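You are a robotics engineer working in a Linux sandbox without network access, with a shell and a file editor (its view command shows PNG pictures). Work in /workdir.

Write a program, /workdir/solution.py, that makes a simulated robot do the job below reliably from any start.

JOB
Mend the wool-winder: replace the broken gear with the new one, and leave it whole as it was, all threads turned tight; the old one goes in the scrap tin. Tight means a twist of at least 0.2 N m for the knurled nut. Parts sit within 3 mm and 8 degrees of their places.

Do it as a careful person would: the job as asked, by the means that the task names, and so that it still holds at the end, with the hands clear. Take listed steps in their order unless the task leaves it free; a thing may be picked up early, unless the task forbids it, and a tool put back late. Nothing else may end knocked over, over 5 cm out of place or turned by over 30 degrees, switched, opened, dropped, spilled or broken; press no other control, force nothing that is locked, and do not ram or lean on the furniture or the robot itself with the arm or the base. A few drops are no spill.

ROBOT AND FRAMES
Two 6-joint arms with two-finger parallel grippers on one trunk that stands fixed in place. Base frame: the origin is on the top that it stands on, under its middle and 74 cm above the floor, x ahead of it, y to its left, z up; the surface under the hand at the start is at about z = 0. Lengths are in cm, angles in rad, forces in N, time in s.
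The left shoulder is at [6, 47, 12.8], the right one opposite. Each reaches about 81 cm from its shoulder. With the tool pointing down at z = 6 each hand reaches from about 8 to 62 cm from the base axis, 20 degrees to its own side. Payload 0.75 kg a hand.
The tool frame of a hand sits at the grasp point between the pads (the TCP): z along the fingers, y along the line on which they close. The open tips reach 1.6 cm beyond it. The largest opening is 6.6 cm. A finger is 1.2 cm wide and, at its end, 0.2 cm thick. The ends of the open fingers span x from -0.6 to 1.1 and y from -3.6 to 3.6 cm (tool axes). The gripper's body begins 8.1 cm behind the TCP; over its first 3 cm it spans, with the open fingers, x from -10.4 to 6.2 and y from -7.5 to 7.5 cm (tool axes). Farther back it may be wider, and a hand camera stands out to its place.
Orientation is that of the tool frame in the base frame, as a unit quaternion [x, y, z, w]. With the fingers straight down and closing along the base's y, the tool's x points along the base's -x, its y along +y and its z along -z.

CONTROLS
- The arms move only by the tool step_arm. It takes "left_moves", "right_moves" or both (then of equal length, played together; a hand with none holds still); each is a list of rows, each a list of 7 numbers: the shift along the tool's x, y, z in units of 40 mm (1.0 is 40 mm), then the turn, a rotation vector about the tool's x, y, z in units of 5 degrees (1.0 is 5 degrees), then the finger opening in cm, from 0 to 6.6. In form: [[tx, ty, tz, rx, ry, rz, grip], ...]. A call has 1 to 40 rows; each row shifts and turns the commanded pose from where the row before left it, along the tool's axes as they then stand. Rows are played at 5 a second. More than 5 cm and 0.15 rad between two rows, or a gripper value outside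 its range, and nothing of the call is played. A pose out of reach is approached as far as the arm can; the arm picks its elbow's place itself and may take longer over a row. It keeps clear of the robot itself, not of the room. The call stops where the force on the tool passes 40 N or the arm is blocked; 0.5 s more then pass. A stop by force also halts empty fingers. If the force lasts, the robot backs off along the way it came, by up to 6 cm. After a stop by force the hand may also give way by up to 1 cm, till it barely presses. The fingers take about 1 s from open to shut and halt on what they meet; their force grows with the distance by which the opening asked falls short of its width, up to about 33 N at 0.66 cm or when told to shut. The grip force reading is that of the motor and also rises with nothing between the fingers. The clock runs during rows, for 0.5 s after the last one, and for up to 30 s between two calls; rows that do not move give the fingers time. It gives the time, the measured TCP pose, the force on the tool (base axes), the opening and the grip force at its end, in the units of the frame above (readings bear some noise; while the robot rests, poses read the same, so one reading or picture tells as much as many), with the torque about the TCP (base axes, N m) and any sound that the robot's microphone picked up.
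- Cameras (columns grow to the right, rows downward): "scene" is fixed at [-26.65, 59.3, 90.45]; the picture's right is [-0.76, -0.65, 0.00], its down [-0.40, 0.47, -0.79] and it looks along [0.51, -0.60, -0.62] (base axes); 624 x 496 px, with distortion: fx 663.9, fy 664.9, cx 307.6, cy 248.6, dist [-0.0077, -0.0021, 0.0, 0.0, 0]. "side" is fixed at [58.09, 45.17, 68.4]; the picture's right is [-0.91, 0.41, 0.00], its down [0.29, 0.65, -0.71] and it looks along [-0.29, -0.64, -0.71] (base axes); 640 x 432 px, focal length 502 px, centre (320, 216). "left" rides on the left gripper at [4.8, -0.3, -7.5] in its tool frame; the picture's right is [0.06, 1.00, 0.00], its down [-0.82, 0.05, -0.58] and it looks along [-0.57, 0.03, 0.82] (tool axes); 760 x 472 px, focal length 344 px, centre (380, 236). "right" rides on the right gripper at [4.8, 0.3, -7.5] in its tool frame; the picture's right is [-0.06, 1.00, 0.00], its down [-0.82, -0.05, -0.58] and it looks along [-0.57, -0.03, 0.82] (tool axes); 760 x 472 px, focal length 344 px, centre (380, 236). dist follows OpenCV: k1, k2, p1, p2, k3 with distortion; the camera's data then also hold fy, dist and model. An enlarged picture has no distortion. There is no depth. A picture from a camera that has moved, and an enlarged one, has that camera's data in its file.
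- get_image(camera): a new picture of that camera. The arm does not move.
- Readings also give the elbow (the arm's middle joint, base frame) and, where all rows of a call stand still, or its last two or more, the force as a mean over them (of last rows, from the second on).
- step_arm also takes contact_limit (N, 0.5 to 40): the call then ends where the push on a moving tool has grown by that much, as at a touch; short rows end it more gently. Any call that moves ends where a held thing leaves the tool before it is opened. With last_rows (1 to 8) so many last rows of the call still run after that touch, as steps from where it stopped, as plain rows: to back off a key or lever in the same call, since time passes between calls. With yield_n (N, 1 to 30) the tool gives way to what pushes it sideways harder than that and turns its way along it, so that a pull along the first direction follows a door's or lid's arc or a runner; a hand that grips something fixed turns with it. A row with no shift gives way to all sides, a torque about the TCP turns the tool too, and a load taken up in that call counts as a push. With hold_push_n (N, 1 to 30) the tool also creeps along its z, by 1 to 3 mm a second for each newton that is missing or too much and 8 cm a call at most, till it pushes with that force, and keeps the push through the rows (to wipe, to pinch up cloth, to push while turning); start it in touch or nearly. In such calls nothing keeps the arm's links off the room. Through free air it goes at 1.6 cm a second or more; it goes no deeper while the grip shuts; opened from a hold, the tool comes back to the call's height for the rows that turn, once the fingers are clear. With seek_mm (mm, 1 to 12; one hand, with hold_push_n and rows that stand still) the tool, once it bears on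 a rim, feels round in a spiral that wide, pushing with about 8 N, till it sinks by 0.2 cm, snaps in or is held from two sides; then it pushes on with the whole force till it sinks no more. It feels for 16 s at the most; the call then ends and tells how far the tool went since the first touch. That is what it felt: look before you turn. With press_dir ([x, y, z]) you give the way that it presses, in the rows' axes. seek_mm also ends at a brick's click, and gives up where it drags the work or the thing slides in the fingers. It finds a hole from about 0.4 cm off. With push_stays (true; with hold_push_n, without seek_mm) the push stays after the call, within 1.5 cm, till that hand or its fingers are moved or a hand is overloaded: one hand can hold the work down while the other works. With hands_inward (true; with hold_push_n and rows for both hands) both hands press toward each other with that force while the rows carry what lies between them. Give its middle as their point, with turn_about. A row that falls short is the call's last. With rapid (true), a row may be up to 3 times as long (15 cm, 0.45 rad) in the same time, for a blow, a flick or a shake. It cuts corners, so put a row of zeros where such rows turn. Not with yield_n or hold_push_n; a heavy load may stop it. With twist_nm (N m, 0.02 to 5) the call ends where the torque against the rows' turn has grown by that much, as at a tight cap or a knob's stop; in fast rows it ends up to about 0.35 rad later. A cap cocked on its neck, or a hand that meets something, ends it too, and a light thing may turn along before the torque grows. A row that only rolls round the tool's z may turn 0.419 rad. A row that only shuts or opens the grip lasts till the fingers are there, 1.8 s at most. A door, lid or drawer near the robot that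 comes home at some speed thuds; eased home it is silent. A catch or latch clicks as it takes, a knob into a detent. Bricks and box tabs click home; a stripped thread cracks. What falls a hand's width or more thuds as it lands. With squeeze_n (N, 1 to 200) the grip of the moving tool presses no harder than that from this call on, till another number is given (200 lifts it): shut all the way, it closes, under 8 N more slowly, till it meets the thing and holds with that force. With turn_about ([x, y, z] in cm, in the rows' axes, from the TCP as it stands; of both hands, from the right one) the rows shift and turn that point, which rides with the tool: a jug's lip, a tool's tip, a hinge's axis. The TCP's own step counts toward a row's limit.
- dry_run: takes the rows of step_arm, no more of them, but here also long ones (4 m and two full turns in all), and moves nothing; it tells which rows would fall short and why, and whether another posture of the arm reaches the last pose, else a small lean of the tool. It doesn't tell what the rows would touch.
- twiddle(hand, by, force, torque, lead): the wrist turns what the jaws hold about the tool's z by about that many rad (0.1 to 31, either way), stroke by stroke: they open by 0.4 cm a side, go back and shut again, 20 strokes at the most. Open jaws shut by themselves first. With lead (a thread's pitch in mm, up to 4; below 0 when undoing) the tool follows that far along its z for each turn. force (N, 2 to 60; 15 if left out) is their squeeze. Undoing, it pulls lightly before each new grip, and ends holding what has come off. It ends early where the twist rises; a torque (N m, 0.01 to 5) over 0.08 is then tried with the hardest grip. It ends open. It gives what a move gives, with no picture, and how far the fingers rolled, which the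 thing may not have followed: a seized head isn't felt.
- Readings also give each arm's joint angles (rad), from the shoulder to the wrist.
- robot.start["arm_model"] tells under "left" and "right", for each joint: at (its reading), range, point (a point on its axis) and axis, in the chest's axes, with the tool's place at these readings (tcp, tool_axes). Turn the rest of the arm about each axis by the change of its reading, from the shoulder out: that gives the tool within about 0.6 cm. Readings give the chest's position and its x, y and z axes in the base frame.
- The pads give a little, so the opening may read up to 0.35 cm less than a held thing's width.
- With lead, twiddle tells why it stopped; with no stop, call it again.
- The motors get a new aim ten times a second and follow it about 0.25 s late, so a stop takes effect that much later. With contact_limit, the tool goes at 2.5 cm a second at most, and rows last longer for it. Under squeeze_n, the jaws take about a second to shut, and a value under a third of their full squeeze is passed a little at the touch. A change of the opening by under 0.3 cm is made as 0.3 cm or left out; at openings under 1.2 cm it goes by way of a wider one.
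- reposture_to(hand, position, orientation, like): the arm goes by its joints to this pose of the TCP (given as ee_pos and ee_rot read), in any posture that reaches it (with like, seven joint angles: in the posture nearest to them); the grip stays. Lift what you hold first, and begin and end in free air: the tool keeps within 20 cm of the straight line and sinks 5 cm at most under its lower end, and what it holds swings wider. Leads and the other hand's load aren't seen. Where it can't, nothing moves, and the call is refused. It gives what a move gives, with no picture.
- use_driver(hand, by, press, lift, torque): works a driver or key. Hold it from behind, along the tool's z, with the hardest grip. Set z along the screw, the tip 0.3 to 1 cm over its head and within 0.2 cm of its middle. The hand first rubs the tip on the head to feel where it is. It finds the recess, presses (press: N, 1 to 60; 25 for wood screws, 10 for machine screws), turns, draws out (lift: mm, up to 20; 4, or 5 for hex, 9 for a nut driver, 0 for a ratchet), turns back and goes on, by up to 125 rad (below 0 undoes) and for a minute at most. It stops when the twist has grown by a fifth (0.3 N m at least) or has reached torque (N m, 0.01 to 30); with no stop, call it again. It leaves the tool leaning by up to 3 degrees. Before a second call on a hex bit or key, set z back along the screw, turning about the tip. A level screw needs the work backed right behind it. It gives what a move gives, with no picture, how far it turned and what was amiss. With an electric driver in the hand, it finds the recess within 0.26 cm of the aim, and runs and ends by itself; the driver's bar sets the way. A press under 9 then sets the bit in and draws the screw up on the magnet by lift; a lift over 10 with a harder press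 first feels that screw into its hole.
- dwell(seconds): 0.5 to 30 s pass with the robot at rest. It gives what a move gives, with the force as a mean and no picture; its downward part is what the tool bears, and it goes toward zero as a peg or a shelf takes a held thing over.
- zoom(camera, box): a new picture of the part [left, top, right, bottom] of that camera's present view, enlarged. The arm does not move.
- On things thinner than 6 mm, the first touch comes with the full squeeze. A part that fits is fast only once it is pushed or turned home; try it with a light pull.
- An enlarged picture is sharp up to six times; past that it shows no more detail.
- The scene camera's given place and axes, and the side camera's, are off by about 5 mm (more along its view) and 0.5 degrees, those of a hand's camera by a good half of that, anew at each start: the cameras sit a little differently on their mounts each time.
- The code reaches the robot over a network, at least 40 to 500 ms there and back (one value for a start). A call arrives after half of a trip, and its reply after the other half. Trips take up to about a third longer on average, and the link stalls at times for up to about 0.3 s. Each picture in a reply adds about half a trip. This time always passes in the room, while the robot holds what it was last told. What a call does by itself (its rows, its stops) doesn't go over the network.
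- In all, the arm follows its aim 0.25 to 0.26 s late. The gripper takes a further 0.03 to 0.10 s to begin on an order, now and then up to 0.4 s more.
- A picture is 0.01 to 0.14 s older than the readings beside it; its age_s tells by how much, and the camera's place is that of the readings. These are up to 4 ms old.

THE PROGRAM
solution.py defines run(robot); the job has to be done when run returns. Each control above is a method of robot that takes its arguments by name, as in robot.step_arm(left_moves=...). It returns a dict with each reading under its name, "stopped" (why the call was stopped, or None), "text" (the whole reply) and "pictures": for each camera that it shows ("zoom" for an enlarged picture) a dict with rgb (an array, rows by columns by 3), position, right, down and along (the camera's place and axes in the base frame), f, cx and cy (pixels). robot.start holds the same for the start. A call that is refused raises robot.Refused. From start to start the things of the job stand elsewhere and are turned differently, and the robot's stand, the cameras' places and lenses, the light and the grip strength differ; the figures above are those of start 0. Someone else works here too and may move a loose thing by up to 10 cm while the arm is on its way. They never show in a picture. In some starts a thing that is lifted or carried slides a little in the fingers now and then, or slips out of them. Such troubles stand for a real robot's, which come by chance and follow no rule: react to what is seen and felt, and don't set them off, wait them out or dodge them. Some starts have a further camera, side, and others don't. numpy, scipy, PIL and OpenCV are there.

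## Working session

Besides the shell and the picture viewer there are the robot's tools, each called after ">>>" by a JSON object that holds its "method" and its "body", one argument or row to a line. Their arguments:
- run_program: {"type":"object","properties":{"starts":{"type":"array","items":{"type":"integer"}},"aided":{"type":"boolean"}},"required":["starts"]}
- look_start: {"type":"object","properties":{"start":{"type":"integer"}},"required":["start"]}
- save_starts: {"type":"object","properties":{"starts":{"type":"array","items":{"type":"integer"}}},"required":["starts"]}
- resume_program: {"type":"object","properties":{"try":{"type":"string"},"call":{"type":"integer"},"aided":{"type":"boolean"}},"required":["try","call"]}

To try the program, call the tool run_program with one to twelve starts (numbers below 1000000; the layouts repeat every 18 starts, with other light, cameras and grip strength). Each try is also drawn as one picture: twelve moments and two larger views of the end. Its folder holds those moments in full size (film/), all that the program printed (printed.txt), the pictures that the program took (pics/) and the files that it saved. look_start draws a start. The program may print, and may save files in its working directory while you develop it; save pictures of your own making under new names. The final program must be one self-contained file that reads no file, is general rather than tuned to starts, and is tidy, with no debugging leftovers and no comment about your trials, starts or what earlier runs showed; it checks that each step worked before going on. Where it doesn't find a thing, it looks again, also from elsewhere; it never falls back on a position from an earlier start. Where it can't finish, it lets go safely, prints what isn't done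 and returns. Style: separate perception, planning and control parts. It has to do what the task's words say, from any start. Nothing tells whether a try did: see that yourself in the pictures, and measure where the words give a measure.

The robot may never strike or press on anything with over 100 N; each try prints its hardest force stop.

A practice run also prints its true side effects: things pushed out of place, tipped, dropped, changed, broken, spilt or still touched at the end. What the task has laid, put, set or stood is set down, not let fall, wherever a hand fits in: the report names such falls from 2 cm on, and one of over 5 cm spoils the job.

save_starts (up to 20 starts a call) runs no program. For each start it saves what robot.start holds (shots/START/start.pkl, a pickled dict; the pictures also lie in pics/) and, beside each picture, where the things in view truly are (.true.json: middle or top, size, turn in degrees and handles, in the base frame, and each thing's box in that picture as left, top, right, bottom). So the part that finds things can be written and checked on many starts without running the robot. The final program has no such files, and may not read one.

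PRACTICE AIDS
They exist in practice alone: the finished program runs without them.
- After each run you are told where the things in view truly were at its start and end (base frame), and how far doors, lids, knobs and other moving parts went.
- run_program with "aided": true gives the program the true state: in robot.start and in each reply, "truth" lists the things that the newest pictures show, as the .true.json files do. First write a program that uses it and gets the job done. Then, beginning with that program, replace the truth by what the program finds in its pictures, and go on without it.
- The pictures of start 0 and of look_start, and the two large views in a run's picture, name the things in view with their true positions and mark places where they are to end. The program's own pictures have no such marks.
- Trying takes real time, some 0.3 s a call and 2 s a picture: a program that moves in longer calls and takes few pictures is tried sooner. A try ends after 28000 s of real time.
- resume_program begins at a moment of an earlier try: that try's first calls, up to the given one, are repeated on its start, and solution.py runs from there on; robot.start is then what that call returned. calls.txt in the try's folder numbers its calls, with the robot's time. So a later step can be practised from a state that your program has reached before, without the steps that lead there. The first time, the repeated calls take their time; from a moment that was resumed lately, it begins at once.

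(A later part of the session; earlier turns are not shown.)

```bash
cd /workdir && cat src/c_view.py src/d_fingers.py
```

```text
# ======================================================================================
# Perception: pictures, and fitting solids to their outlines
# ======================================================================================

# Colours as (log brightness, log red/green, log blue/green) against the grey board,
# each with its spread.
COLOURS = {
    "board": ((0.0, 0.0, 0.0), (0.5, 0.10, 0.12)),
    "green": ((-0.25, -0.40, -0.17), (0.55, 0.16, 0.14)),
    "post": ((-0.55, -0.50, -0.20), (0.60, 0.25, 0.18)),
    "cream": ((0.40, 0.0, -0.03), (0.35, 0.08, 0.13)),
    "white": ((0.55, -0.02, 0.08), (0.32, 0.08, 0.10)),
    "orange": ((-0.15, 0.62, -0.80), (0.50, 0.20, 0.35)),
    "red": ((-0.25, 1.15, 0.10), (0.50, 0.35, 0.25)),
    "blue": ((0.0, -0.52, 0.33), (0.50, 0.22, 0.16)),
    "brass": ((-0.10, 0.20, -0.85), (0.55, 0.14, 0.32)),
    "yellow": ((0.05, 0.12, -1.00), (0.45, 0.13, 0.35)),
    "wood": ((0.25, 0.16, -0.28), (0.45, 0.10, 0.20)),
    "steel": ((0.35, 0.0, 0.03), (0.45, 0.13, 0.18)),
    "slate": ((-0.35, -0.03, 0.12), (0.55, 0.10, 0.14)),
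    "hole": ((-0.9, 0.0, 0.0), (0.70, 0.50, 0.60)),
    "black": ((-1.3, 0.0, 0.03), (0.60, 0.20, 0.20)),
    "any": ((0.0, 0.0, 0.0), (0.90, 3.00, 3.00)),
}
COLOUR_INDEX = {name: i for i, name in enumerate(COLOURS)}
COLOUR_MEAN = np.array([c[0] for c in COLOURS.values()])
COLOUR_SPREAD = np.array([c[1] for c in COLOURS.values()])
BRIGHT_GREYS = [COLOUR_INDEX[name] for name in ("cream", "white", "steel")]
UNKNOWN = -1
NARROW, WIDE, WIDEST = (10, 6, 3.5, 2.2), (22, 14, 8, 5, 3, 2.2), (36, 26, 18, 12, 8, 5, 3, 2.2)


def tone(rgb):
    rgb = rgb + 4.0
    return np.log(np.stack([rgb.mean(-1), rgb[..., 0] / rgb[..., 1], rgb[..., 2] / rgb[..., 1]], -1))


def board_tone(rgb):
    """The tone of the commonest dull grey in a picture."""
    tones = tone(cv2.resize(rgb, None, fx=0.2, fy=0.2, interpolation=cv2.INTER_AREA)).reshape(-1, 3)
    tones = tones[(tones[:, 0] > 4.1) & (np.abs(tones[:, 1] - 0.04) < 0.14) & (np.abs(tones[:, 2] + 0.13) < 0.2)]
    if len(tones) < 50:
        return np.array([4.8, 0.04, -0.13])
    centre = np.array([np.percentile(tones[:, 0], 35), *np.median(tones[:, 1:], 0)])
    for _ in range(4):
        weight = np.exp(-0.5 * np.sum(((tones - centre) / (0.15, 0.04, 0.05)) ** 2, 1)) + 1e-9
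        centre = weight @ tones / weight.sum()
    return centre


class View:
    """One picture with its pinhole camera. The camera's axes are right, down and along."""

    def __init__(self, picture):
        self.rgb = np.asarray(picture["rgb"], np.float32)
        self.height, self.width = self.rgb.shape[:2]
        self.f = np.array([picture["f"], picture.get("fy", picture["f"])])
        self.centre = np.array([picture["cx"], picture["cy"]]) - 0.5
        u, _, vt = np.linalg.svd(np.c_[picture["right"], picture["down"], picture["along"]])
        self.camera = Pose(picture["position"], u @ vt)
        self.grey = board_tone(self.rgb)
        self.hidden = np.zeros((self.height, self.width), bool)

    def local(self, points):
        return (points - self.camera.p) @ self.camera.R

    def pixels(self, points):
        seen = self.local(points)
        return seen[..., :2] / np.maximum(seen[..., 2:], 1e-3) * self.f + self.centre

    def rays(self, pixels):
        return unit(np.c_[(pixels - self.centre) / self.f, np.ones(len(pixels))]) @ self.camera.R.T

    def sample(self, pixels):
        pixels = np.asarray(pixels, np.float32)
        return cv2.remap(self.rgb, pixels[..., 0], pixels[..., 1], cv2.INTER_LINEAR, borderMode=cv2.BORDER_REPLICATE)

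    def cells(self, pixels):
        """The rows and columns of pixels, held within the picture."""
        return (np.clip(pixels[..., 1] + 0.5, 0, self.height - 1).astype(int),
                np.clip(pixels[..., 0] + 0.5, 0, self.width - 1).astype(int))

    def sees(self, pixels, margin=3):
        inside = np.all((pixels >= margin) & (pixels < (self.width - margin, self.height - margin)), -1)
        return inside & ~self.hidden[self.cells(pixels)]

    def misfit(self, rgb, colour):
        """Squared distance, in spreads, between pixel values and colours of the table above."""
        return np.sum(((tone(rgb) - self.grey - COLOUR_MEAN[colour]) / COLOUR_SPREAD[colour]) ** 2, -1)

    def likeness(self, colour):
        """For each pixel, how much it looks like a colour, from 0 to 1."""
        if colour not in BRIGHT_GREYS:
            return np.exp(-self.misfit(self.rgb, colour) / 6)
        tones = tone(self.rgb) - self.grey
        hue = np.sum(((tones - COLOUR_MEAN[colour]) / COLOUR_SPREAD[colour])[..., 1:] ** 2, -1)
        return np.clip(0.3 + 1.4 * tones[..., 0], 0, 1) * np.exp(-hue / 8)


def cast(bodies, eye, rays, skip=None):
    """Distance and colour of the first solid along each ray."""
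    depth, colour = np.full(len(rays), np.inf), np.full(len(rays), COLOUR_INDEX["board"])
    for body in bodies:
        near = np.flatnonzero(np.linalg.norm(np.cross(rays, body.pose(body.middle) - eye), axis=1) < body.radius + 0.3)
        origin, local = body.pose.inv()(eye), rays[near] @ body.pose.R
        for solid in body.solids if len(near) else ():
            t = solid.hit(origin, local)
            if skip is not None:
                t[skip[near] == id(solid)] = np.inf
            first = t < depth[near]
            depth[near[first]], colour[near[first]] = t[first], COLOUR_INDEX.get(solid.colour, UNKNOWN)
    return depth, colour


def outline(eye, bodies, others, spacing):
    """Points of the bodies' outlines that can be seen from eye, the way out there, and the colours on both sides."""
    found = []
    for body in bodies:
        for solid in body.solids:
            if solid.edges and solid.colour:
                points, out = solid.outline(body.pose.inv()(eye), spacing)
                found.append((body.pose(points), out @ body.pose.R.T, np.full(len(out), id(solid)),
                              np.full(len(out), COLOUR_INDEX[solid.colour])))
    points, out, owner, inner = (np.concatenate(column) for column in zip(*found))
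    reach = np.linalg.norm(points - eye, axis=1)
    aside = out * np.minimum(reach, 40)[:, None]
    rays = unit(np.vstack([points - 0.002 * aside, points + 0.005 * aside]) - eye)
    depth, colour = (a.reshape(2, -1) for a in cast(bodies + others, eye, rays, np.tile(owner, 2)))
    keep = (depth[0] > reach - 0.15) & (depth[1] > reach - 0.4) & (colour[1] != inner) & (colour[1] != UNKNOWN)
    return points[keep], out[keep], inner[keep], colour[1][keep]


def find_edges(view, pixels, normal, inner, outer, reach):
    """For each outline point, the offset along its normal of the likeliest edge, and a weight."""
    step = 0.5 if reach <= 8 else 1.0
    side, span = int(2.5 / step), int(1 / step)
    offsets = np.arange(-int(reach / step) - side - 1, int(reach / step) + side + 2) * step
    line = pixels[:, None] + offsets[None, :, None] * normal[:, None]
    across = normal[:, None, ::-1] * (1, -1)
    profile = sum(view.sample(line + k * across) for k in (-1.2, 0, 1.2)) / 3
    index = np.arange(side, len(offsets) - side)
    change = (profile[:, index + span] - profile[:, index - span]) / np.exp(view.grey[0])
    shade = change.mean(-1, keepdims=True)
    strength = np.sqrt(shade[..., 0] ** 2 + 3 * np.sum((change - shade) ** 2, -1))
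    misfit = view.misfit(profile[:, index - side], inner[:, None])
    misfit = misfit + 0.5 * np.minimum(view.misfit(profile[:, index + side], outer[:, None]), 9)
    score = strength / (strength + 0.25) * np.exp(-misfit / 6 - 0.5 * (offsets[index] / reach) ** 2)
    score = (score * view.sees(line[:, index], 2))[:, 1:-1]
    middle = strength[:, 1:-1]
    score *= (middle >= strength[:, :-2]) & (middle > strength[:, 2:]) & (middle > 0.06)
    best, rows = score.argmax(1), np.arange(len(pixels))
    a, b, c = (strength[rows, best + k] for k in range(3))
    offset = offsets[index[best + 1]] + step * np.clip(0.5 * (a - c) / np.minimum(a - 2 * b + c, -1e-9), -1, 1)
    return offset, np.clip(score[rows, best] / 0.3, 0, 1) * (score[rows, best] > 0.05)


class Fit:
    """A motion of some bodies, with the share and the number of their outline points that then lie on edges."""

    def __init__(self, motion=None, share=0.0, count=0):
        self.motion, self.share, self.count = motion or Pose(), share, count

    @property
    def quality(self):
        return self.share * self.count / (self.count + 8)


def moved(bodies, motion):
    return [body.at(motion @ body.pose) for body in bodies]


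def fit_outline(view, bodies, others, slack, pivot, reaches=NARROW, spacing=0.2, behind=None):
    """Move bodies from their expected poses until their outlines lie on the picture's edges.

    slack gives how far they are likely to be shifted along x, y, z and turned about these axes through pivot.
    """
    state, prior = np.zeros(6), np.diag(1 / np.square(slack))
    motion, result = Pose(), Fit()
    for reach in reaches:
        points, out, inner, outer = outline(view.camera.p, moved(bodies, motion), others, spacing)
        keep = view.sees(view.pixels(points))
        if keep.sum() < 8:
            return Fit()
        points, out, inner = points[keep], out[keep], inner[keep]
        outer = np.full(len(inner), COLOUR_INDEX[behind]) if behind else outer[keep]
        sight, pixels = points - view.camera.p, view.pixels(points)
        normal = unit((np.cross(np.cross(sight, out), sight) @ view.camera.R)[:, :2] / view.f)
        offset, weight = find_edges(view, pixels, normal, inner, outer, reach)
        target, points = np.sum(pixels * normal, 1) + offset, motion.inv()(points)
        for scale in (reach, reach / 2, reach / 3, max(reach / 5, 0.7)):
            seen = view.local(motion(points))
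            error = target - np.sum(view.pixels(motion(points)) * normal, 1)
            pull = normal * view.f / seen[:, 2:]
            pull = np.c_[pull, -np.sum(pull * seen[:, :2], 1) / seen[:, 2]] @ view.camera.R.T
            jacobian = np.c_[pull, np.cross((points - pivot) @ motion.R.T, pull)]
            w = 0.25 * weight / (1 + (error / scale) ** 2) ** 2 / max(scale, 1.0) ** 2
            state += np.linalg.solve(jacobian.T @ (jacobian * w[:, None]) + prior,
                                     jacobian.T @ (w * error) - prior @ state)
            motion = Pose().turned(state[3:], pivot).shifted(state[:3])
        agree = (weight > 0) & (np.abs(error) < 1.5)
        result = Fit(motion, agree.mean(), int(agree.sum()))
    return result


def sweep(view, bodies, others, radius, turns, step):
    """Level motions within radius that lay the bodies on patches of their own colours, the best first."""
    centre, eye = bodies[0].pose.p, view.camera.p
    line = np.arange(-int(radius / step), int(radius / step) + 1) * step
    shifts = np.stack(np.meshgrid(line, line, [0.0]), -1).reshape(-1, 3)
    shifts = shifts[np.linalg.norm(shifts, axis=1) <= radius]
    coarse = np.stack(np.meshgrid(np.arange(2, view.width, 4), np.arange(2, view.height, 4)), -1)
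    covered = np.isfinite(cast(others, eye, view.rays(coarse.reshape(-1, 2)))[0]).reshape(coarse.shape[:2])
    free = ~view.hidden & (cv2.resize(covered.astype(np.float32), (view.width, view.height)) == 0)
    free[[0, -1]] = free[:, [0, -1]] = False
    blur, maps, found = 0.4 * step * view.f[0] / np.linalg.norm(centre - eye), {}, []
    for turn in turns:
        spin = Pose().turned(turn * UP, centre)
        points, out, inner, _ = outline(eye, moved(bodies, spin), [], 0.25)
        score, chosen = np.zeros(len(shifts)), np.linspace(0, len(points) - 1, min(len(points), 100)).astype(int)
        for colour in set(inner[chosen]):
            if colour not in maps:
                maps[colour] = cv2.GaussianBlur(view.likeness(colour), (0, 0), blur)
            k = chosen[inner[chosen] == colour]
            inside, outside = (view.cells(view.pixels((points[k] + way * step * out[k])[:, None] + shifts))
                               for way in (-0.45, 1.0))
            score += np.sum((maps[colour][inside] - maps[colour][outside]) * (free[inside] & free[outside]), 0)
        for _ in range(4):
            best = score.argmax()
            found.append((score[best] / len(chosen), spin.shifted(shifts[best])))
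            score[np.linalg.norm(shifts - shifts[best], axis=1) < 3 * step] = -1
    return [motion for _, motion in sorted(found, key=lambda f: -f[0])]


def search(view, bodies, others, radius, turns, step, slack):
    """The best fit of bodies anywhere within radius of their poses, turned by one of turns."""
    size = view.f[0] / np.linalg.norm(bodies[0].pose.p - view.camera.p)
    reaches = [reach for reach in WIDE if reach < max(2.2 * step * size, 6)]

    def fit_from(motion):
        fit = fit_outline(view, moved(bodies, motion), others, slack, motion(bodies[0].pose.p), reaches, step / 3)
        return Fit(fit.motion @ motion, fit.share, fit.count)

    best = max(map(fit_from, sweep(view, bodies, others, radius, turns, step)[:5]), key=lambda fit: fit.quality)
    around = [best.motion.shifted(2 * step * rot_z(angle)[:, 0]) for angle in circle(6)] * int(0.2 < best.quality < 0.85)
    return max([best, *map(fit_from, around)], key=lambda fit: fit.quality)


def tooth_phase(view, pose, teeth, others):
    """How far a gear's teeth are turned from the x axis of pose, and how clearly their bright ridges stand out."""
    steps = 16
    angle, radius = np.meshgrid(np.arange(teeth.count * steps) * teeth.pitch / steps,
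                                teeth.root + np.array([0.12, 0.22, 0.32]))
    points = pose(teeth.centre + np.stack([radius * np.cos(angle), radius * np.sin(angle), 0 * angle], -1))
    pixels, sight = view.pixels(points), points[1] - view.camera.p
    seen = view.sees(pixels).all(0) & (cast(others, view.camera.p, unit(sight))[0] > np.linalg.norm(sight, axis=1) - 0.3)
    whole = seen.reshape(teeth.count, steps).all(1)
    if whole.sum() < 4:
        return 0.0, 0.0
    red = np.log(view.sample(pixels)[..., 0] + 20).mean(0).reshape(teeth.count, steps)[whole]
    comb = sum(np.roll(red.mean(0), k) for k in (-1, 0, 0, 1)) / 4
    peak = comb.argmax()
    a, b, c = comb[np.arange(peak - 1, peak + 2) % steps]
    phase = (peak + 0.5 * (a - c) / min(a - 2 * b + c, -1e-9)) * teeth.pitch / steps
    return wrap(phase, teeth.pitch), b - comb.mean()


class Finger:
    """The outline of one finger in the tool's frame; way is the side of the tool's y that it is on."""

    colour, edges = "black", True

    def __init__(self, gap, way):
        def point(x, y, z):
            return np.array([x, way * (gap / 2 + y), z])

        self.way = way
        self.ridge = point(0.874, 0.242, 1.6), point(1.804, 2.216, -3.0)
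        self.end = point(0.874, 0.0, 1.6), point(-0.094, 0.0, 1.6)
        self.heel = point(-0.094, 0.0, 1.6), point(-2.136, 0.567, -4.0)
        self.rest = [point(-3.2, 0.86, -7.0), point(0.0, 9.0, -7.0), point(3.07, 9.0, -5.0), point(3.07, 1.6, -5.0),
                     point(1.804, 2.216, -3.0)]

    def skin(self):
        """The corners of the patch that the finger hides from the hand's camera."""
        return np.array([self.ridge[0], self.end[0], self.heel[0], *self.rest])

    def outline(self, eye, spacing):
        points, out = [], []
        for (a, b), first, last, count, way in ((self.ridge, 0.05, 0.6, 30, (1, self.way, 0)),
                                                (self.end, 0.2, 0.85, 10, (0, -self.way, 0)),
                                                (self.heel, 0.04, 0.85, 36, (0, -self.way, 0))):
            line = a + np.outer(np.linspace(first, last, count), b - a)
            normal = unit(np.cross(b - a, line - eye))
            points.append(line)
            out.append(normal * np.sign(normal @ way)[:, None])
        return np.vstack(points), np.vstack(out)

    def hit(self, eye, rays):
        return np.full(len(rays), np.inf)


def find_mount(view, nominal, gap):
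    """Where the camera truly sits in the tool's frame, from the outline of the open fingers."""
    view.camera = nominal
    fingers, slack = [Body([Finger(gap, -1), Finger(gap, 1)])], (0.3, 0.2, 0.45, 0.004, 0.004, 0.004)
    fits = [fit_outline(view, fingers, [], slack, nominal.p, (reach, 16, 10, 6, 3, 2), behind="any")
            for reach in (30, 18, 45)]
    best = max(fits, key=lambda fit: fit.share)
    return best.motion.inv() @ nominal, best.share


def hide_fingers(view, tool, gap):
    mask = np.zeros(view.hidden.shape, np.uint8)
    for way in (-1, 1):
        cv2.fillPoly(mask, [np.round(view.pixels(tool(Finger(gap, way).skin()))).astype(np.int32)], 1)
    view.hidden = cv2.dilate(mask, np.ones((9, 9), np.uint8)) > 0
```

```bash
cd /workdir && cat src/e_bench.py
```

```text
# ======================================================================================
# Perception: keeping track of the things on the bench
# ======================================================================================

class Trouble(Exception):
    """A step went wrong in a way that another attempt may put right."""


class Lost(Trouble):
    """A thing has to be looked for."""

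    def __init__(self, thing):
        super().__init__("a thing is not where it was")
        self.thing = thing


def level(motion, about):
    """The part of a motion that shifts a point sideways and turns about the vertical."""
    return Pose().turned(motion.yaw * UP, about).shifted((motion(about) - about) * (1, 1, 0))


class Bench:
    """Where everything is believed to be."""

    def __init__(self):
        self.base = Body(base_solids(), flat(35, 0, 0))
        self.board = Body(BOARD, flat(45, 0, 0, -np.pi / 2))
        self.rails = Body(RAILS, self.board.pose)
        self.leaflet = Body(LEAFLET, self.board.pose @ LEAFLET_AT)
        self.holder = Body(HOLDER, self.board.pose @ flat(*HOLDER_AT, BOARD_Z))
        self.tin = Body(tin_solids(), self.board.pose @ flat(*TIN_AT, BOARD_Z))
        self.parts = make_parts()
        for part in self.parts.values():
            part.pose = self.base.pose @ part.seat
        self.parts["new gear"].place = None
        self.mesh_votes = 0j
        self.reserved = {}                # for some parts, the room on the board that is kept for them

    def winder(self):
        return [self.base] + [part for part in self.parts.values() if part.place == "seat"]

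    def things(self, *but):
        parts = [part for part in self.parts.values() if part.place not in (None, "hand")]
        return [t for t in [self.base, self.rails, self.leaflet, self.holder, self.tin] + parts if t not in but]

    def move(self, bodies, motion):
        for body in bodies:
            body.pose = motion @ body.pose

    def height(self, part):
        """How far a part is above its seat."""
        return part.pose.p[2] - part.seat.p[2]

    def mesh(self):
        """The turn, in the winder's frame, at which the idler's teeth fit between those of its neighbours."""
        return np.angle(self.mesh_votes) / IDLER_TEETH.count


class Eyes:
    """Updates the bench, and each arm's idea of where it is, from pictures."""

    def __init__(self, link, arms, bench):
        self.link, self.arms, self.bench = link, arms, bench

    def fixed_views(self):
        for camera in ("scene", "side"):
            if camera in self.link.robot.start["pictures"]:
                yield View(self.link.call("get_image", camera=camera)["pictures"][camera])

    def survey(self):
        """Find the winder and the board with a fixed camera, and get a first idea of where the new gear lies."""
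        bench, gear, slack = self.bench, self.bench.parts["new gear"], (1.5, 1.5, 0.01, 0.002, 0.002, 0.1)
        board = [bench.board, bench.rails, bench.leaflet, bench.holder]
        for view in self.fixed_views():
            fit = search(view, bench.winder(), [], 35, circle(36), 1.0, slack)
            if fit.quality < 0.45:
                continue
            bench.move(bench.winder(), fit.motion)
            fit = search(view, board, bench.winder(), 30, np.radians(np.arange(-45, 46, 3)), 1.5, slack)
            if fit.quality < 0.3:
                continue
            bench.move(board + [bench.tin], fit.motion)
            gear.pose = bench.board.pose @ flat(0, -12, BOARD_Z)
            bench.move([gear], search(view, [gear], bench.things(), 40, [0.0], 0.6, slack).motion)
            return
        raise Trouble("no fixed camera shows the winder on its board")

    def look(self, arm):
        """A picture from a hand's camera. What the hand holds is measured in it."""
        view = arm.look()
        view.screens = [hand_at(other.pose, other.gap) for other in self.arms if other is not arm]
        if arm.load:
            self.measure_load(arm, view)
            view.screens.append(arm.load.at(view.tool @ arm.hold))
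        return view

    def measure_load(self, arm, view):
        """See how a part lies in the fingers. It may have slid in them, or have pivoted between their tips."""
        part, in_tool = arm.load, copy.copy(view)
        in_tool.camera = arm.mount

        def fit_from(hold, slack, reaches):
            fit = fit_outline(in_tool, [part.at(hold)], [], slack, PINCH, reaches, behind="any")
            return fit.quality, fit.motion @ hold

        quality, hold = fit_from(arm.first_hold, (0.25, 0.25, 0.25, 0.015, 0.03, 0.04), NARROW)
        for tilt, drop in ((0, 0), (0.1, 0), (-0.1, 0), (0, 0.7), (0.25, 0), (-0.25, 0), (0.45, 0), (-0.45, 0)):
            if quality > 0.75:
                break
            guess = arm.first_hold.turned([0, tilt, 0], PINCH).shifted([0, 0, drop])
            again = fit_from(guess, (0.5, 0.3, 0.6, 0.03, 0.08, 0.1), WIDE)
            if again[0] > quality + 0.08:
                quality, hold = again
        if quality < 0.3:
            raise Trouble(f"the {part.name} does not lie in the hand as it should")
        if np.linalg.norm(hold.p - arm.first_hold.p) > 0.4:
            arm.first_hold = hold
        part.pose = view.tool @ hold
        self.find_teeth(view, part, [])
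        arm.hold = view.tool.inv() @ part.pose

    def find_teeth(self, view, part, others):
        if part.teeth:
            phase, clarity = tooth_phase(view, part.pose, part.teeth, others)
            if clarity > 0.03:
                part.pose = part.pose @ flat(0, 0, 0, phase)

    def fix(self, arm, view):
        """Correct the arm's idea of its pose by where the picture shows the winder, unless that has slid."""
        bench, winder = self.bench, self.bench.winder()
        others, pivot, doubt = bench.things(*winder) + view.screens, view.tool(PINCH), arm.doubt()
        slack = np.repeat([doubt, doubt / 30], 3)
        fit = fit_outline(view, winder, others, slack, pivot, NARROW if doubt < 0.3 else WIDE)
        if fit.share < 0.85:
            again = fit_outline(view, winder, others, np.maximum(slack, (1, 1, 0.4, 0.015, 0.015, 0.06)), pivot, WIDEST)
            fit = again if again.quality > fit.quality + 0.03 else fit
        if fit.share < 0.7:
            again = search(view, winder, others, 12, np.radians(np.arange(-24, 25, 6)), 0.6, (1, 1, 1, 0.06, 0.06, 0.1))
            fit = again if again.quality > fit.quality + 0.05 else fit
        if fit.quality < 0.4 or fit.count < 40:
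            raise Trouble("the winder is not to be seen")
        shift = level(fit.motion, pivot)
        slid = max(np.linalg.norm(shift(pivot) - pivot), 20 * abs(shift.yaw))
        if slid < 0.2 + 1.5 * doubt:
            shift, slid = Pose(), 0.0
        bench.move(winder, shift)
        arm.correct(view, shift @ fit.motion.inv())
        if slid > 3:
            raise Trouble("the winder has moved")
        if bench.parts["bridge"].place == "seat":
            self.allow_for_play(arm, view)

    def allow_for_play(self, arm, view):
        """The bridge may sit a little off its middle, so the rest of the winder and the bridge are fitted apart."""
        bench, bridge, pivot = self.bench, self.bench.parts["bridge"], view.tool(PINCH)
        rest = [body for body in bench.winder() if body is not bridge]
        fit = fit_outline(view, rest, bench.things(*rest) + view.screens, (0.08, 0.08, 0.04, 0.002, 0.002, 0.005), pivot,
                          NARROW[1:])
        if fit.quality > 0.5:
            arm.correct(view, fit.motion.inv())
        centred = bridge.at(bench.base.pose @ bridge.seat.shifted(bench.height(bridge) * UP))
        fit = fit_outline(view, [centred], bench.things(bridge) + view.screens, (0.08, 0.08, 0.01, 0.001, 0.001, 0.005),
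                          centred.pose.p, NARROW[1:])
        if fit.quality > 0.7:
            bridge.pose = level(fit.motion, centred.pose.p) @ centred.pose

    def locate(self, view, thing, radius=11, least=0.45):
        """Find a thing that stands free, at its expected pose or within radius of it."""
        others, slack = self.bench.things(thing) + view.screens, (0.6, 0.6, 0.3, 0.01, 0.01, 0.05)
        fit = fit_outline(view, [thing], others, slack, thing.pose.p, NARROW)
        if fit.quality < 0.7:
            turns = [0.0] if getattr(thing, "sides", 1) > 1 or thing is self.bench.holder else circle(36)
            again = search(view, [thing], others, radius, turns, 0.5, slack)
            fit = again if again.quality > fit.quality + 0.05 else fit
        if fit.quality < 0.8 and getattr(thing, "teeth", None):
            found = thing.at(fit.motion @ thing.pose)
            again = fit_outline(view, [found], others, (0.4, 0.4, 0.4, 0.15, 0.15, 0.01), found.pose.p, NARROW)
            again.motion = again.motion @ fit.motion
            fit = again if again.quality > fit.quality + 0.1 else fit
        if fit.quality < least:
            return False
        thing.pose = fit.motion @ thing.pose
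        if isinstance(thing, Part):
            self.find_teeth(view, thing, others)
        return True

    def locate_on_seat(self, view, part):
        """Measure how high a part is on its seat, and how it is turned."""
        bench, others, best = self.bench, self.bench.things(part) + view.screens, Fit()
        for height in (bench.height(part), 0.0, 0.6, 1.2, 2.0):
            guess = part.at(flat(*bench.base.pose(part.seat.p + height * UP), part.pose.yaw))
            fit = fit_outline(view, [guess], others, (0.03, 0.03, 0.3, 0.003, 0.003, 0.1), guess.pose.p, NARROW)
            if fit.quality > best.quality + 0.05:
                best, pose = fit, fit.motion @ guess.pose
            if best.quality > 0.7:
                break
        if best.quality < 0.4:
            return False
        part.pose = pose
        self.find_teeth(view, part, others)
        return True

    def read_mesh(self, view):
        bench = self.bench
        bench.mesh_votes /= 2
        for teeth in (LARGE_TEETH, SMALL_TEETH):
            others = bench.things(bench.base) + view.screens + [Body(hub_solids(teeth), bench.base.pose)]
            phase, clarity = tooth_phase(view, bench.base.pose, teeth, others)
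            bench.mesh_votes -= clarity * np.exp(-1j * teeth.count * phase)

    def watch(self, arm, thing):
        """Look at a thing that the hand is close to. It is trouble if it is far from where it was expected."""
        view, before = self.look(arm), thing.pose
        if thing in self.bench.winder():
            self.fix(arm, view)
            if arm.load and arm.load.teeth:
                self.read_mesh(view)
            if thing is not self.bench.base and not self.locate_on_seat(view, thing):
                raise Trouble(f"the {thing.name} is not to be seen on its seat")
        elif not self.locate(view, thing):
            raise Lost(thing)
        elif np.linalg.norm(thing.pose.p - before.p) > 3 or (getattr(thing, "sides", 2) == 1
                                                             and abs(wrap(thing.pose.yaw - before.yaw)) > 0.2):
            raise Trouble("a thing has been moved")
```

```bash
cd /workdir && cat src/g_chain.py src/h_plan.py
```

```text
# ======================================================================================
# Planning: what an arm can reach
# ======================================================================================

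DOWN = np.diag([-1.0, 1.0, -1.0])
OPEN = 6.6
PINCH = np.array([0.3, 0.0, 0.9])        # the middle of the finger pads' ends, in the tool's frame
FINGER_END = np.array([0.39, 0.0, 1.6])


def tool_at(position, yaw=0.0, lean=(0.0, 0.0, 0.0)):
    """The tool pointing down and then turned by lean; at yaw 0 it closes along the base's y."""
    return Pose(position, rot(lean) @ rot_z(yaw) @ DOWN)


def yaw_and_lean(tool):
    axis = np.cross(-UP, tool.R[:, 2])
    lean = unit(axis) * np.arctan2(np.linalg.norm(axis), -tool.R[2, 2])
    return Pose(R=rot(-lean) @ tool.R @ DOWN).yaw, lean


def difference(to, origin):
    return np.r_[to.p - origin.p, rotvec(to.R @ origin.R.T)]


def displaced(pose, twist):
    return Pose(pose.p + twist[:3], rot(twist[3:]) @ pose.R)


def finger_blocks(gap):
    """Boxes around the two fingers, in the tool's frame."""
    blocks, g = [], gap / 2
    for x0, x1, y0, y1, z0, z1 in ((-0.6, 1.1, 0, 0.6, 0.6, 1.6), (-1.0, 1.4, 0, 1.2, -0.6, 0.6),
                                   (-1.3, 1.5, 0, 1.6, -1.5, -0.6), (-1.6, 1.7, 0, 2.0, -2.4, -1.5),
                                   (-2.4, 2.4, 0, 2.8, -4.8, -2.4), (-3.2, 3.1, -1, 3.4, -8.1, -4.8)):
        blocks += [Block(None, (x0, g + y0, z0), (x1, g + y1, z1)), Block(None, (x0, -g - y1, z0), (x1, -g - y0, z1))]
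    return blocks


HAND_BLOCKS = [Block(None, (-3.5, -8.0, -12.0), (3.5, 8.0, -7.6)), Block(None, (-11.0, -2.8, -14.5), (-3.0, 2.8, -7.6)),
               Block(None, (3.0, -2.8, -12.5), (6.8, 2.8, -6.5)), Block(None, (-3.7, -4.5, -24.0), (3.7, 4.5, -12.0))]


@functools.lru_cache(maxsize=None)
def hand_shape(gap):
    return Body(finger_blocks(gap) + HAND_BLOCKS)


def hand_at(tool, gap):
    return hand_shape(round(gap, 1)).at(tool)


class Chain:
    """The kinematics of one arm."""

    JOINTS = [0, 1, 3, 4, 5, 6]

    def __init__(self, model, chest):
        self.points = chest(np.array(model["point"])[self.JOINTS])
        self.axes = unit(np.array(model["axis"])[self.JOINTS]) @ chest.R.T
        self.angles = np.array(model["at"])[self.JOINTS]
        self.roll_limit, self.bend_limit = model["range"][6][1], model["range"][5][1]
        u, _, vt = np.linalg.svd(np.transpose(model["tool_axes"]))
        self.tool = chest @ Pose(model["tcp"], u @ vt)
        self.shoulder, elbow, wrist = self.points[[1, 2, 4]]
        self.upper, self.fore = np.linalg.norm(elbow - self.shoulder), np.linalg.norm(wrist - elbow)
        self.wrist = self.tool.inv()(wrist)

    def forward(self, angles):
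        """The tool's pose and its Jacobian."""
        frame, points, axes = Pose(), [], []
        for point, axis, turn in zip(self.points, self.axes, angles - self.angles):
            points.append(frame(point))
            axes.append(frame.R @ axis)
            frame = frame @ Pose().turned(axis * turn, point)
        tool = frame @ self.tool
        return tool, np.r_[np.cross(axes, tool.p - points).T, np.transpose(axes)]

    def bearing(self, point):
        return np.arctan2(*(point - self.shoulder)[1::-1])

    def posture(self, tool):
        """The shoulder's distance from the wrist, the wrist's bend, and its roll (0 with the camera inward)."""
        wrist = tool(self.wrist)
        span = np.linalg.norm(wrist - self.shoulder)
        sag = np.arccos(np.clip((span ** 2 + self.fore ** 2 - self.upper ** 2) / (2 * span * self.fore), -1, 1))
        slope = np.arcsin((wrist - self.shoulder)[2] / span) - sag
        forearm = tool.R.T @ rot_z(self.bearing(wrist)) @ [np.cos(slope), 0.0, np.sin(slope)]
        return span, np.arccos(forearm[2]), np.arctan2(-forearm[1], -forearm[0])

    def reaches(self, tool, spare=1.0):
        span, bend, roll = self.posture(tool)
        return (20 < span < self.upper + self.fore - spare and 0.4 < bend < self.bend_limit - 0.1
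                and abs(roll) < self.roll_limit - 0.1 * spare)

    def between(self, start, end):
        """Poses along a straight line, with the hand turning the way that its wrist allows."""
        (yaw_a, lean_a), (yaw_b, lean_b) = yaw_and_lean(start), yaw_and_lean(end)
        swing = self.bearing(end(self.wrist)) - self.bearing(start(self.wrist))
        swing += self.posture(end)[2] - self.posture(start)[2]
        turn = swing + wrap(yaw_b - yaw_a - swing)
        count = max(1, int(np.ceil(max(abs(turn) / 0.3, np.linalg.norm(end.p - start.p) / 3))))
        return [tool_at(start.p + t * (end.p - start.p), yaw_a + t * turn, lean_a + t * (lean_b - lean_a))
                for t in np.arange(1, count + 1) / count]


# ======================================================================================
# Planning: grasps, places to put things, and routes
# ======================================================================================

PITCHES = (0.0, 0.2, -0.2, 0.4, -0.4, 0.6, -0.6)
HOLD_SPOTS = [(-3.8, BRIDGE_TOP), (-2.4, BRIDGE_TOP), (0.5, BRIDGE_TOP), (NUT_X[1] + 0.7, 6.3), (10.6, BRIDGE_TOP)]
BACK_OFF = 7.0


def room(movers, things, limit):
    """The least distance from the movers to the things or the board, or limit if that is less."""
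    for mover in movers:
        skin = mover.skin()
        limit = min(limit, skin[:, 2].min() - BOARD_Z)
        for thing in things:
            if np.linalg.norm(mover.pose(mover.middle) - thing.pose(thing.middle)) < mover.radius + thing.radius + limit:
                limit = min(thing.nearest(skin, limit), mover.nearest(thing.skin(), limit))
    return limit


def hand_fits(tool, gap, things):
    return all(room([hand_at(tool.shifted(rise * UP), gap)], things, 1.0) > 0.35 for rise in (0.5, 2.5))


def opening(part, place=None):
    """How far the fingers open to take a part, or to leave it at a place."""
    return min(OPEN, part.width + {None: 1.8, "tin": 0.5}.get(place, 1.3))


def effort(arm, tool, rise):
    """How awkward a pose is for an arm that must also rise from it; infinite if it can't be done."""
    low, high = arm.as_read(tool), arm.as_read(tool.shifted(rise * UP))
    if not (arm.chain.reaches(low, 1.5) and arm.chain.reaches(high, 1.0)):
        return np.inf
    span, _, roll = arm.chain.posture(low)
    return 0.3 * abs(roll) + 0.15 * max(span - 54, 0) + 0.15 * max(30 - span, 0)


def askew(tool, bench):
    """A cost for not closing across the winder, from where the hand's camera sees it best."""
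    return 0.8 * abs(tool.R[:, 1] @ bench.base.pose.R[:, 0])


def cheapest(options, works):
    """Of (cost, option) pairs, the cheapest whose option works."""
    for cost, option in sorted(options, key=lambda pair: pair[0]):
        if cost < np.inf and works(option):
            return cost, option
    return np.inf, None


def grasp_on(part, turn, pitch):
    """The tool's pose in a part's frame."""
    tool = Pose(R=rot_z(turn) @ DOWN @ rot([0.0, pitch, 0.0]))
    height = part.tips + 0.7 * np.cos(pitch) + 0.6 * abs(np.sin(pitch))
    return tool.shifted(height * UP - tool([part.pad, 0.0, PINCH[2]]))


def rise_from(part):
    """How far a part must rise to be free of where it is."""
    return {"seat": part.clear, "holder": 2.0, "tin": 2.6}.get(part.place, 1.0) + 0.6


def grasp_options(bench, arm, part):
    """The ways in which an arm might take a part, with their costs, the cheapest first."""
    options, rise = [], max(rise_from(part), part.top - part.tips + 0.6)
    for pitch, turn in itertools.product(PITCHES, circle(part.grips)):
        if abs(pitch) <= part.most_pitch:
            grasp = grasp_on(part, turn, pitch)
            tool = part.pose @ grasp
            cost = 3 * abs(pitch) + 6 * pitch ** 2 + askew(tool, bench) * (part.place == "seat")
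            options.append((cost + effort(arm, tool, rise), pitch, grasp))
    return sorted((option for option in options if option[0] < np.inf), key=lambda option: option[0])


def can_take(bench, arm, part, things):
    return any(hand_fits(part.pose @ grasp, opening(part), things + [part])
               for _, pitch, grasp in grasp_options(bench, arm, part) if abs(pitch) < 0.3)


class Target:
    """Where a part is to go, as an offset from a thing. entry and clear are as for a part's seat."""

    def __init__(self, place, anchor, offset, entry=0.0, clear=0.0):
        self.place, self.anchor, self.offset, self.entry, self.clear = place, anchor, offset, entry, clear

    @property
    def pose(self):
        return self.anchor.pose @ self.offset


def place_of(bench, part, place):
    """The target for a part on its seat, in the holder or in the tin."""
    if place == "seat":
        return Target(place, bench.base, part.seat.shifted(part.rest * UP), part.entry - part.rest,
                      part.clear - part.rest)
    if place == "holder":
        return Target(place, bench.holder, flat(0, 0, HOLDER_SEAT), 2.0, 2.0)
    return Target(place, bench.tin, flat(0, 0, TIN_FLOOR), 0.0, 2.6)


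def plan_target(bench, arm, part, grasp, place):
    """The best turn at which to put a part on its seat, in the holder or in the tin."""
    options, things = [], bench.things(part)
    for turn in circle(part.sides):
        target = place_of(bench, part, place)
        target.offset = target.offset @ flat(0, 0, 0, turn)
        tool = target.pose @ grasp
        options.append((effort(arm, tool, target.clear + 0.6) + askew(tool, bench) * (place == "seat"), target))
    return cheapest(options, lambda target: hand_fits(target.pose @ grasp, opening(part, place), things))


def bare_places(bench, arm, part, things, other):
    """Poses on the board that leave room round a part, with their costs, the cheapest first."""
    taken = cKDTree(bench.board.pose.inv()(np.vstack([thing.skin() for thing in things]))[:, :2])
    grid = np.stack(np.meshgrid(np.arange(-32, 33, 2.0), np.arange(-23, 4, 1.5), [BOARD_Z]), -1).reshape(-1, 3)
    spots = bench.board.pose(grid)
    cost = 0.04 * np.linalg.norm(spots - part.pose.p, axis=1)
    if not other:
        cost += 0.1 * np.maximum(10 - np.abs(spots[:, 1]), 0)
    for user in filter(None, (arm, other)):
        cost += 0.3 * np.maximum(np.linalg.norm((spots - user.chain.shoulder)[:, :2], axis=1) - 52, 0)
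    grid, cost = (a[(cost < 8) & (spots[:, 0] > 19)] for a in (grid, cost))
    footprint, places = np.unique(part.points.round(1) * (1, 1, 0), axis=0), []
    for turn in circle(24) if part.sides == 1 else [0.0]:
        points = (grid[:, None] + footprint @ rot_z(turn).T)[..., :2]
        free = np.minimum(taken.query(points, distance_upper_bound=4.5)[0],
                          1.5 + np.min((35, 25) - np.abs(points), -1)).min(1)
        total = cost + 0.6 * np.maximum(4.5 - free, 0)
        places += [(total[k], flat(*grid[k], turn)) for k in np.flatnonzero(free > 2.2)]
    return sorted(places, key=lambda place: place[0])


def plan_parking(bench, arm, part, grasp, other=None):
    """A bare place on the board for a part; with other, one from which this other arm can take it on."""
    things = bench.things(part) + [body for owner, body in bench.reserved.items() if owner is not part]
    best, best_cost = None, np.inf
    for cost, place in bare_places(bench, arm, part, things, other):
        if cost + 0.3 >= best_cost:
            break
        targets = [Target("board", bench.board, place @ flat(0, 0, 0, turn), 0.0, 1.0)
                   for turn in circle(min(part.sides, 8))]
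        options = [(cost + effort(arm, target.pose @ grasp, part.top - part.tips + 1.5), target) for target in targets]
        cost, target = cheapest([option for option in options if option[0] < best_cost],
                                lambda target: hand_fits(target.pose @ grasp, opening(part), things))
        if target and (not other or can_take(bench, other, part.at(target.pose), things)):
            best, best_cost = target, cost
    return best_cost, best


def reserve_room(bench, arms):
    """Keep room on the board for the long bridge, and for the broken gear if it may have to change arms."""
    gear, bridge = bench.parts["broken gear"], bench.parts["bridge"]
    relay = nearer(arms, bench.base.pose(gear.seat.p)) is not nearer(arms, bench.tin.pose.p)
    for part in [gear] * relay + [bridge]:
        plans = [plan_parking(bench, arm, part, grasp_on(part, 0.0, 0.0), other if part is gear else None)
                 for arm, other in (arms, arms[::-1]) if part is gear or can_take(bench, arm, part, [])]
        _, target = min(plans, key=lambda plan: plan[0], default=(0, None))
        if target:
            bench.reserved[part] = part.at(target.pose)


def backed_off(tool, distance):
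    return tool.shifted(-distance * tool.R[:, 2])


def hold_options(bench, arm, part):
    """Poses in which shut fingers can keep the winder down while a part is pulled off, the cheapest first."""
    winder, crank, pull_x = bench.base.pose, bench.parts["crank"], part.seat.p[0]
    way = np.sign(winder.R[:, 0] @ (part.pose.p - arm.chain.shoulder))
    options = []
    for x, z in HOLD_SPOTS + [(LARGE_X, HUB_TOP + crank.top)] * (crank.place == "seat"):
        press = max((25 * (14 + end * pull_x) - 15 * 14) / (14 + end * x) for end in (-1, 1))
        if way * (pull_x - x) < 3 or press > 32:
            continue
        for heading, tilt, turn in itertools.product(np.arange(-3, 4) * 0.4, (0.45, 0.65, 0.85, 1.0), circle(8)):
            yaw = winder.yaw + heading + np.pi * (way < 0)
            tool = tool_at([0, 0, 0], yaw + turn, tilt * np.cross(-UP, rot_z(yaw)[:, 0]))
            tool = tool.shifted(winder([x, 0, z]) - tool(FINGER_END))
            if arm.chain.reaches(arm.as_read(backed_off(tool, BACK_OFF))):
                cost = 3.5 * tilt ** 2 + 0.5 * abs(heading) + 0.1 * max(press - 15, 0)
                options.append((cost + effort(arm, tool, 1), tool))
    return sorted((option for option in options if option[0] < np.inf), key=lambda option: option[0])


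def plan_hold(bench, holds, part, puller):
    """The cheapest of the holds that keeps clear of the things and of the pulling hand."""
    if not holds:
        return np.inf, None
    things, pulling = bench.things(), [hand_at(puller.shifted(rise * UP), part.width) for rise in (0, 2.5)]
    corners = hand_at(Pose(), 0).points[::5]
    near = pulling[0].distance(np.vstack([tool(corners) for _, tool in holds])).reshape(len(holds), -1).min(1)

    def fits(tool):
        hands = [hand_at(backed_off(tool, back), 0) for back in (0, BACK_OFF / 2, BACK_OFF)]
        return (room([hand_at(tool.shifted(1.3 * UP), 0)], things, 1.0) > 0.7 and room(hands[:2], pulling, 1.0) > 0.7
                and room(hands[2:], things + pulling, 2.5) > 2.0)

    return cheapest([hold for hold, distance in zip(holds, near) if distance > 0.9], fits)


class Move:
    """One arm's taking of a part to a target; hold is the other hand's pose if the part has to be pulled off."""

    def __init__(self, arm, grasp, target, hold):
        self.arm, self.grasp, self.target, self.hold = arm, grasp, target, hold


def plan_grasps(bench, arm, other, part):
    """For each pitch of the tool the best grasp, with its cost and with the other hand's hold if it needs one."""
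    tight = part.fit == "push" and part.place == "seat"
    options, things, best = grasp_options(bench, arm, part), bench.things(), {}
    holds = hold_options(bench, other, part) if tight and options else []
    for cost, pitch, grasp in options:
        rivals = [found[0] for key, found in best.items() if tight or key == pitch]
        tool, least = part.pose @ grasp, holds[0][0] if holds else 0.0
        if cost + least < min(rivals, default=np.inf) and hand_fits(tool, opening(part), things):
            extra, hold = plan_hold(bench, holds, part, tool) if tight else (0.0, None)
            if cost + extra < min(rivals, default=np.inf):
                best[pitch] = cost + extra, grasp, hold
    return list(best.values())


def plan_onward(bench, arm, other, part, grasp, place, relay):
    """Where an arm can put a part: at a place, or, as a relay, on the board for the other arm to take it there."""
    if relay:
        if nearer([arm, other], place_of(bench, part, place).pose.p) is arm:
            return np.inf, None
        return plan_parking(bench, arm, part, grasp, other)
    return plan_parking(bench, arm, part, grasp) if place == "board" else plan_target(bench, arm, part, grasp, place)


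def plan_move(bench, arms, part, place):
    """The easiest way to take a part to a place, or else to where the other arm can take it on."""
    options = [(*option, arm, other) for arm, other in (arms, arms[::-1])
               for option in plan_grasps(bench, arm, other, part)]
    for relay in (False,) if place == "board" else (False, True):
        best, best_cost = None, np.inf
        for cost, grasp, hold, arm, other in sorted(options, key=lambda option: option[0]):
            if cost + 0.5 < best_cost:
                extra, target = plan_onward(bench, arm, other, part, grasp, place, relay)
                if cost + extra < best_cost:
                    best, best_cost = Move(arm, grasp, target, hold), cost + extra
        if best:
            return best
    bench.reserved.clear()
    raise Trouble(f"no arm can take the {part.name}")


def within_reach(arm, tool):
    """The pose, leaning away from the shoulder as far as it must for the arm to get there."""
    axis = np.cross(-UP, rot_z(arm.chain.bearing(tool.p))[:, 0])
    for lean in np.arange(0, 1.0, 0.05):
        leaning = tool.turned(lean * axis, tool.p)
        if arm.chain.posture(arm.as_read(leaning))[0] < arm.chain.upper + arm.chain.fore - 0.8:
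            break
    return leaning


def plan_route(arm, goal, things, margin=1.8):
    """The lowest way to a pose, or to just above it, on which the hand and its load keep clear of all things."""
    shapes = [hand_at(Pose(), max(arm.gap, arm.grip))] + ([arm.load.at(arm.hold)] if arm.load else [])
    poses, heights = [arm.pose] + arm.chain.between(arm.pose, goal), []
    for pose in poses:
        for _ in range(25):
            lack = margin - room(moved(shapes, within_reach(arm, pose)), things, margin)
            if lack <= 0:
                break
            pose = pose.shifted(max(lack, 0.4) * UP)
        heights.append(pose.p[2])
    heights = np.array(heights)
    lifted = np.where(heights > [pose.p[2] for pose in poses], heights, 0)
    cruise = np.maximum(heights, np.maximum(np.r_[0, lifted[:-1]], np.r_[lifted[1:], 0]))
    cruise = np.minimum(np.maximum.accumulate(cruise), np.maximum.accumulate(cruise[::-1])[::-1])
    route = [Pose([*pose.p[:2], z], pose.R) for pose, z in zip(poses + [goal], [*cruise, heights[-1]])]
    return [within_reach(arm, pose) for pose in route]


def viewpoint(arm, point, height):
    """A pose from which a hand's camera has a good view of a point."""
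    yaw = arm.chain.bearing(point)
    return within_reach(arm, tool_at([*(point - 0.25 * height * rot_z(yaw)[:, 0] + 2 * rot_z(yaw)[:, 0])[:2], height], yaw))


def nearer(arms, point):
    return min(arms, key=lambda arm: np.linalg.norm(point - arm.chain.shoulder))


def resting_pose(arm):
    way = np.sign(arm.chain.shoulder[1])
    position = np.array([30.0, 40.0 * way, 23.0])
    return tool_at(position, arm.chain.bearing(position) - 0.6 * way)
```

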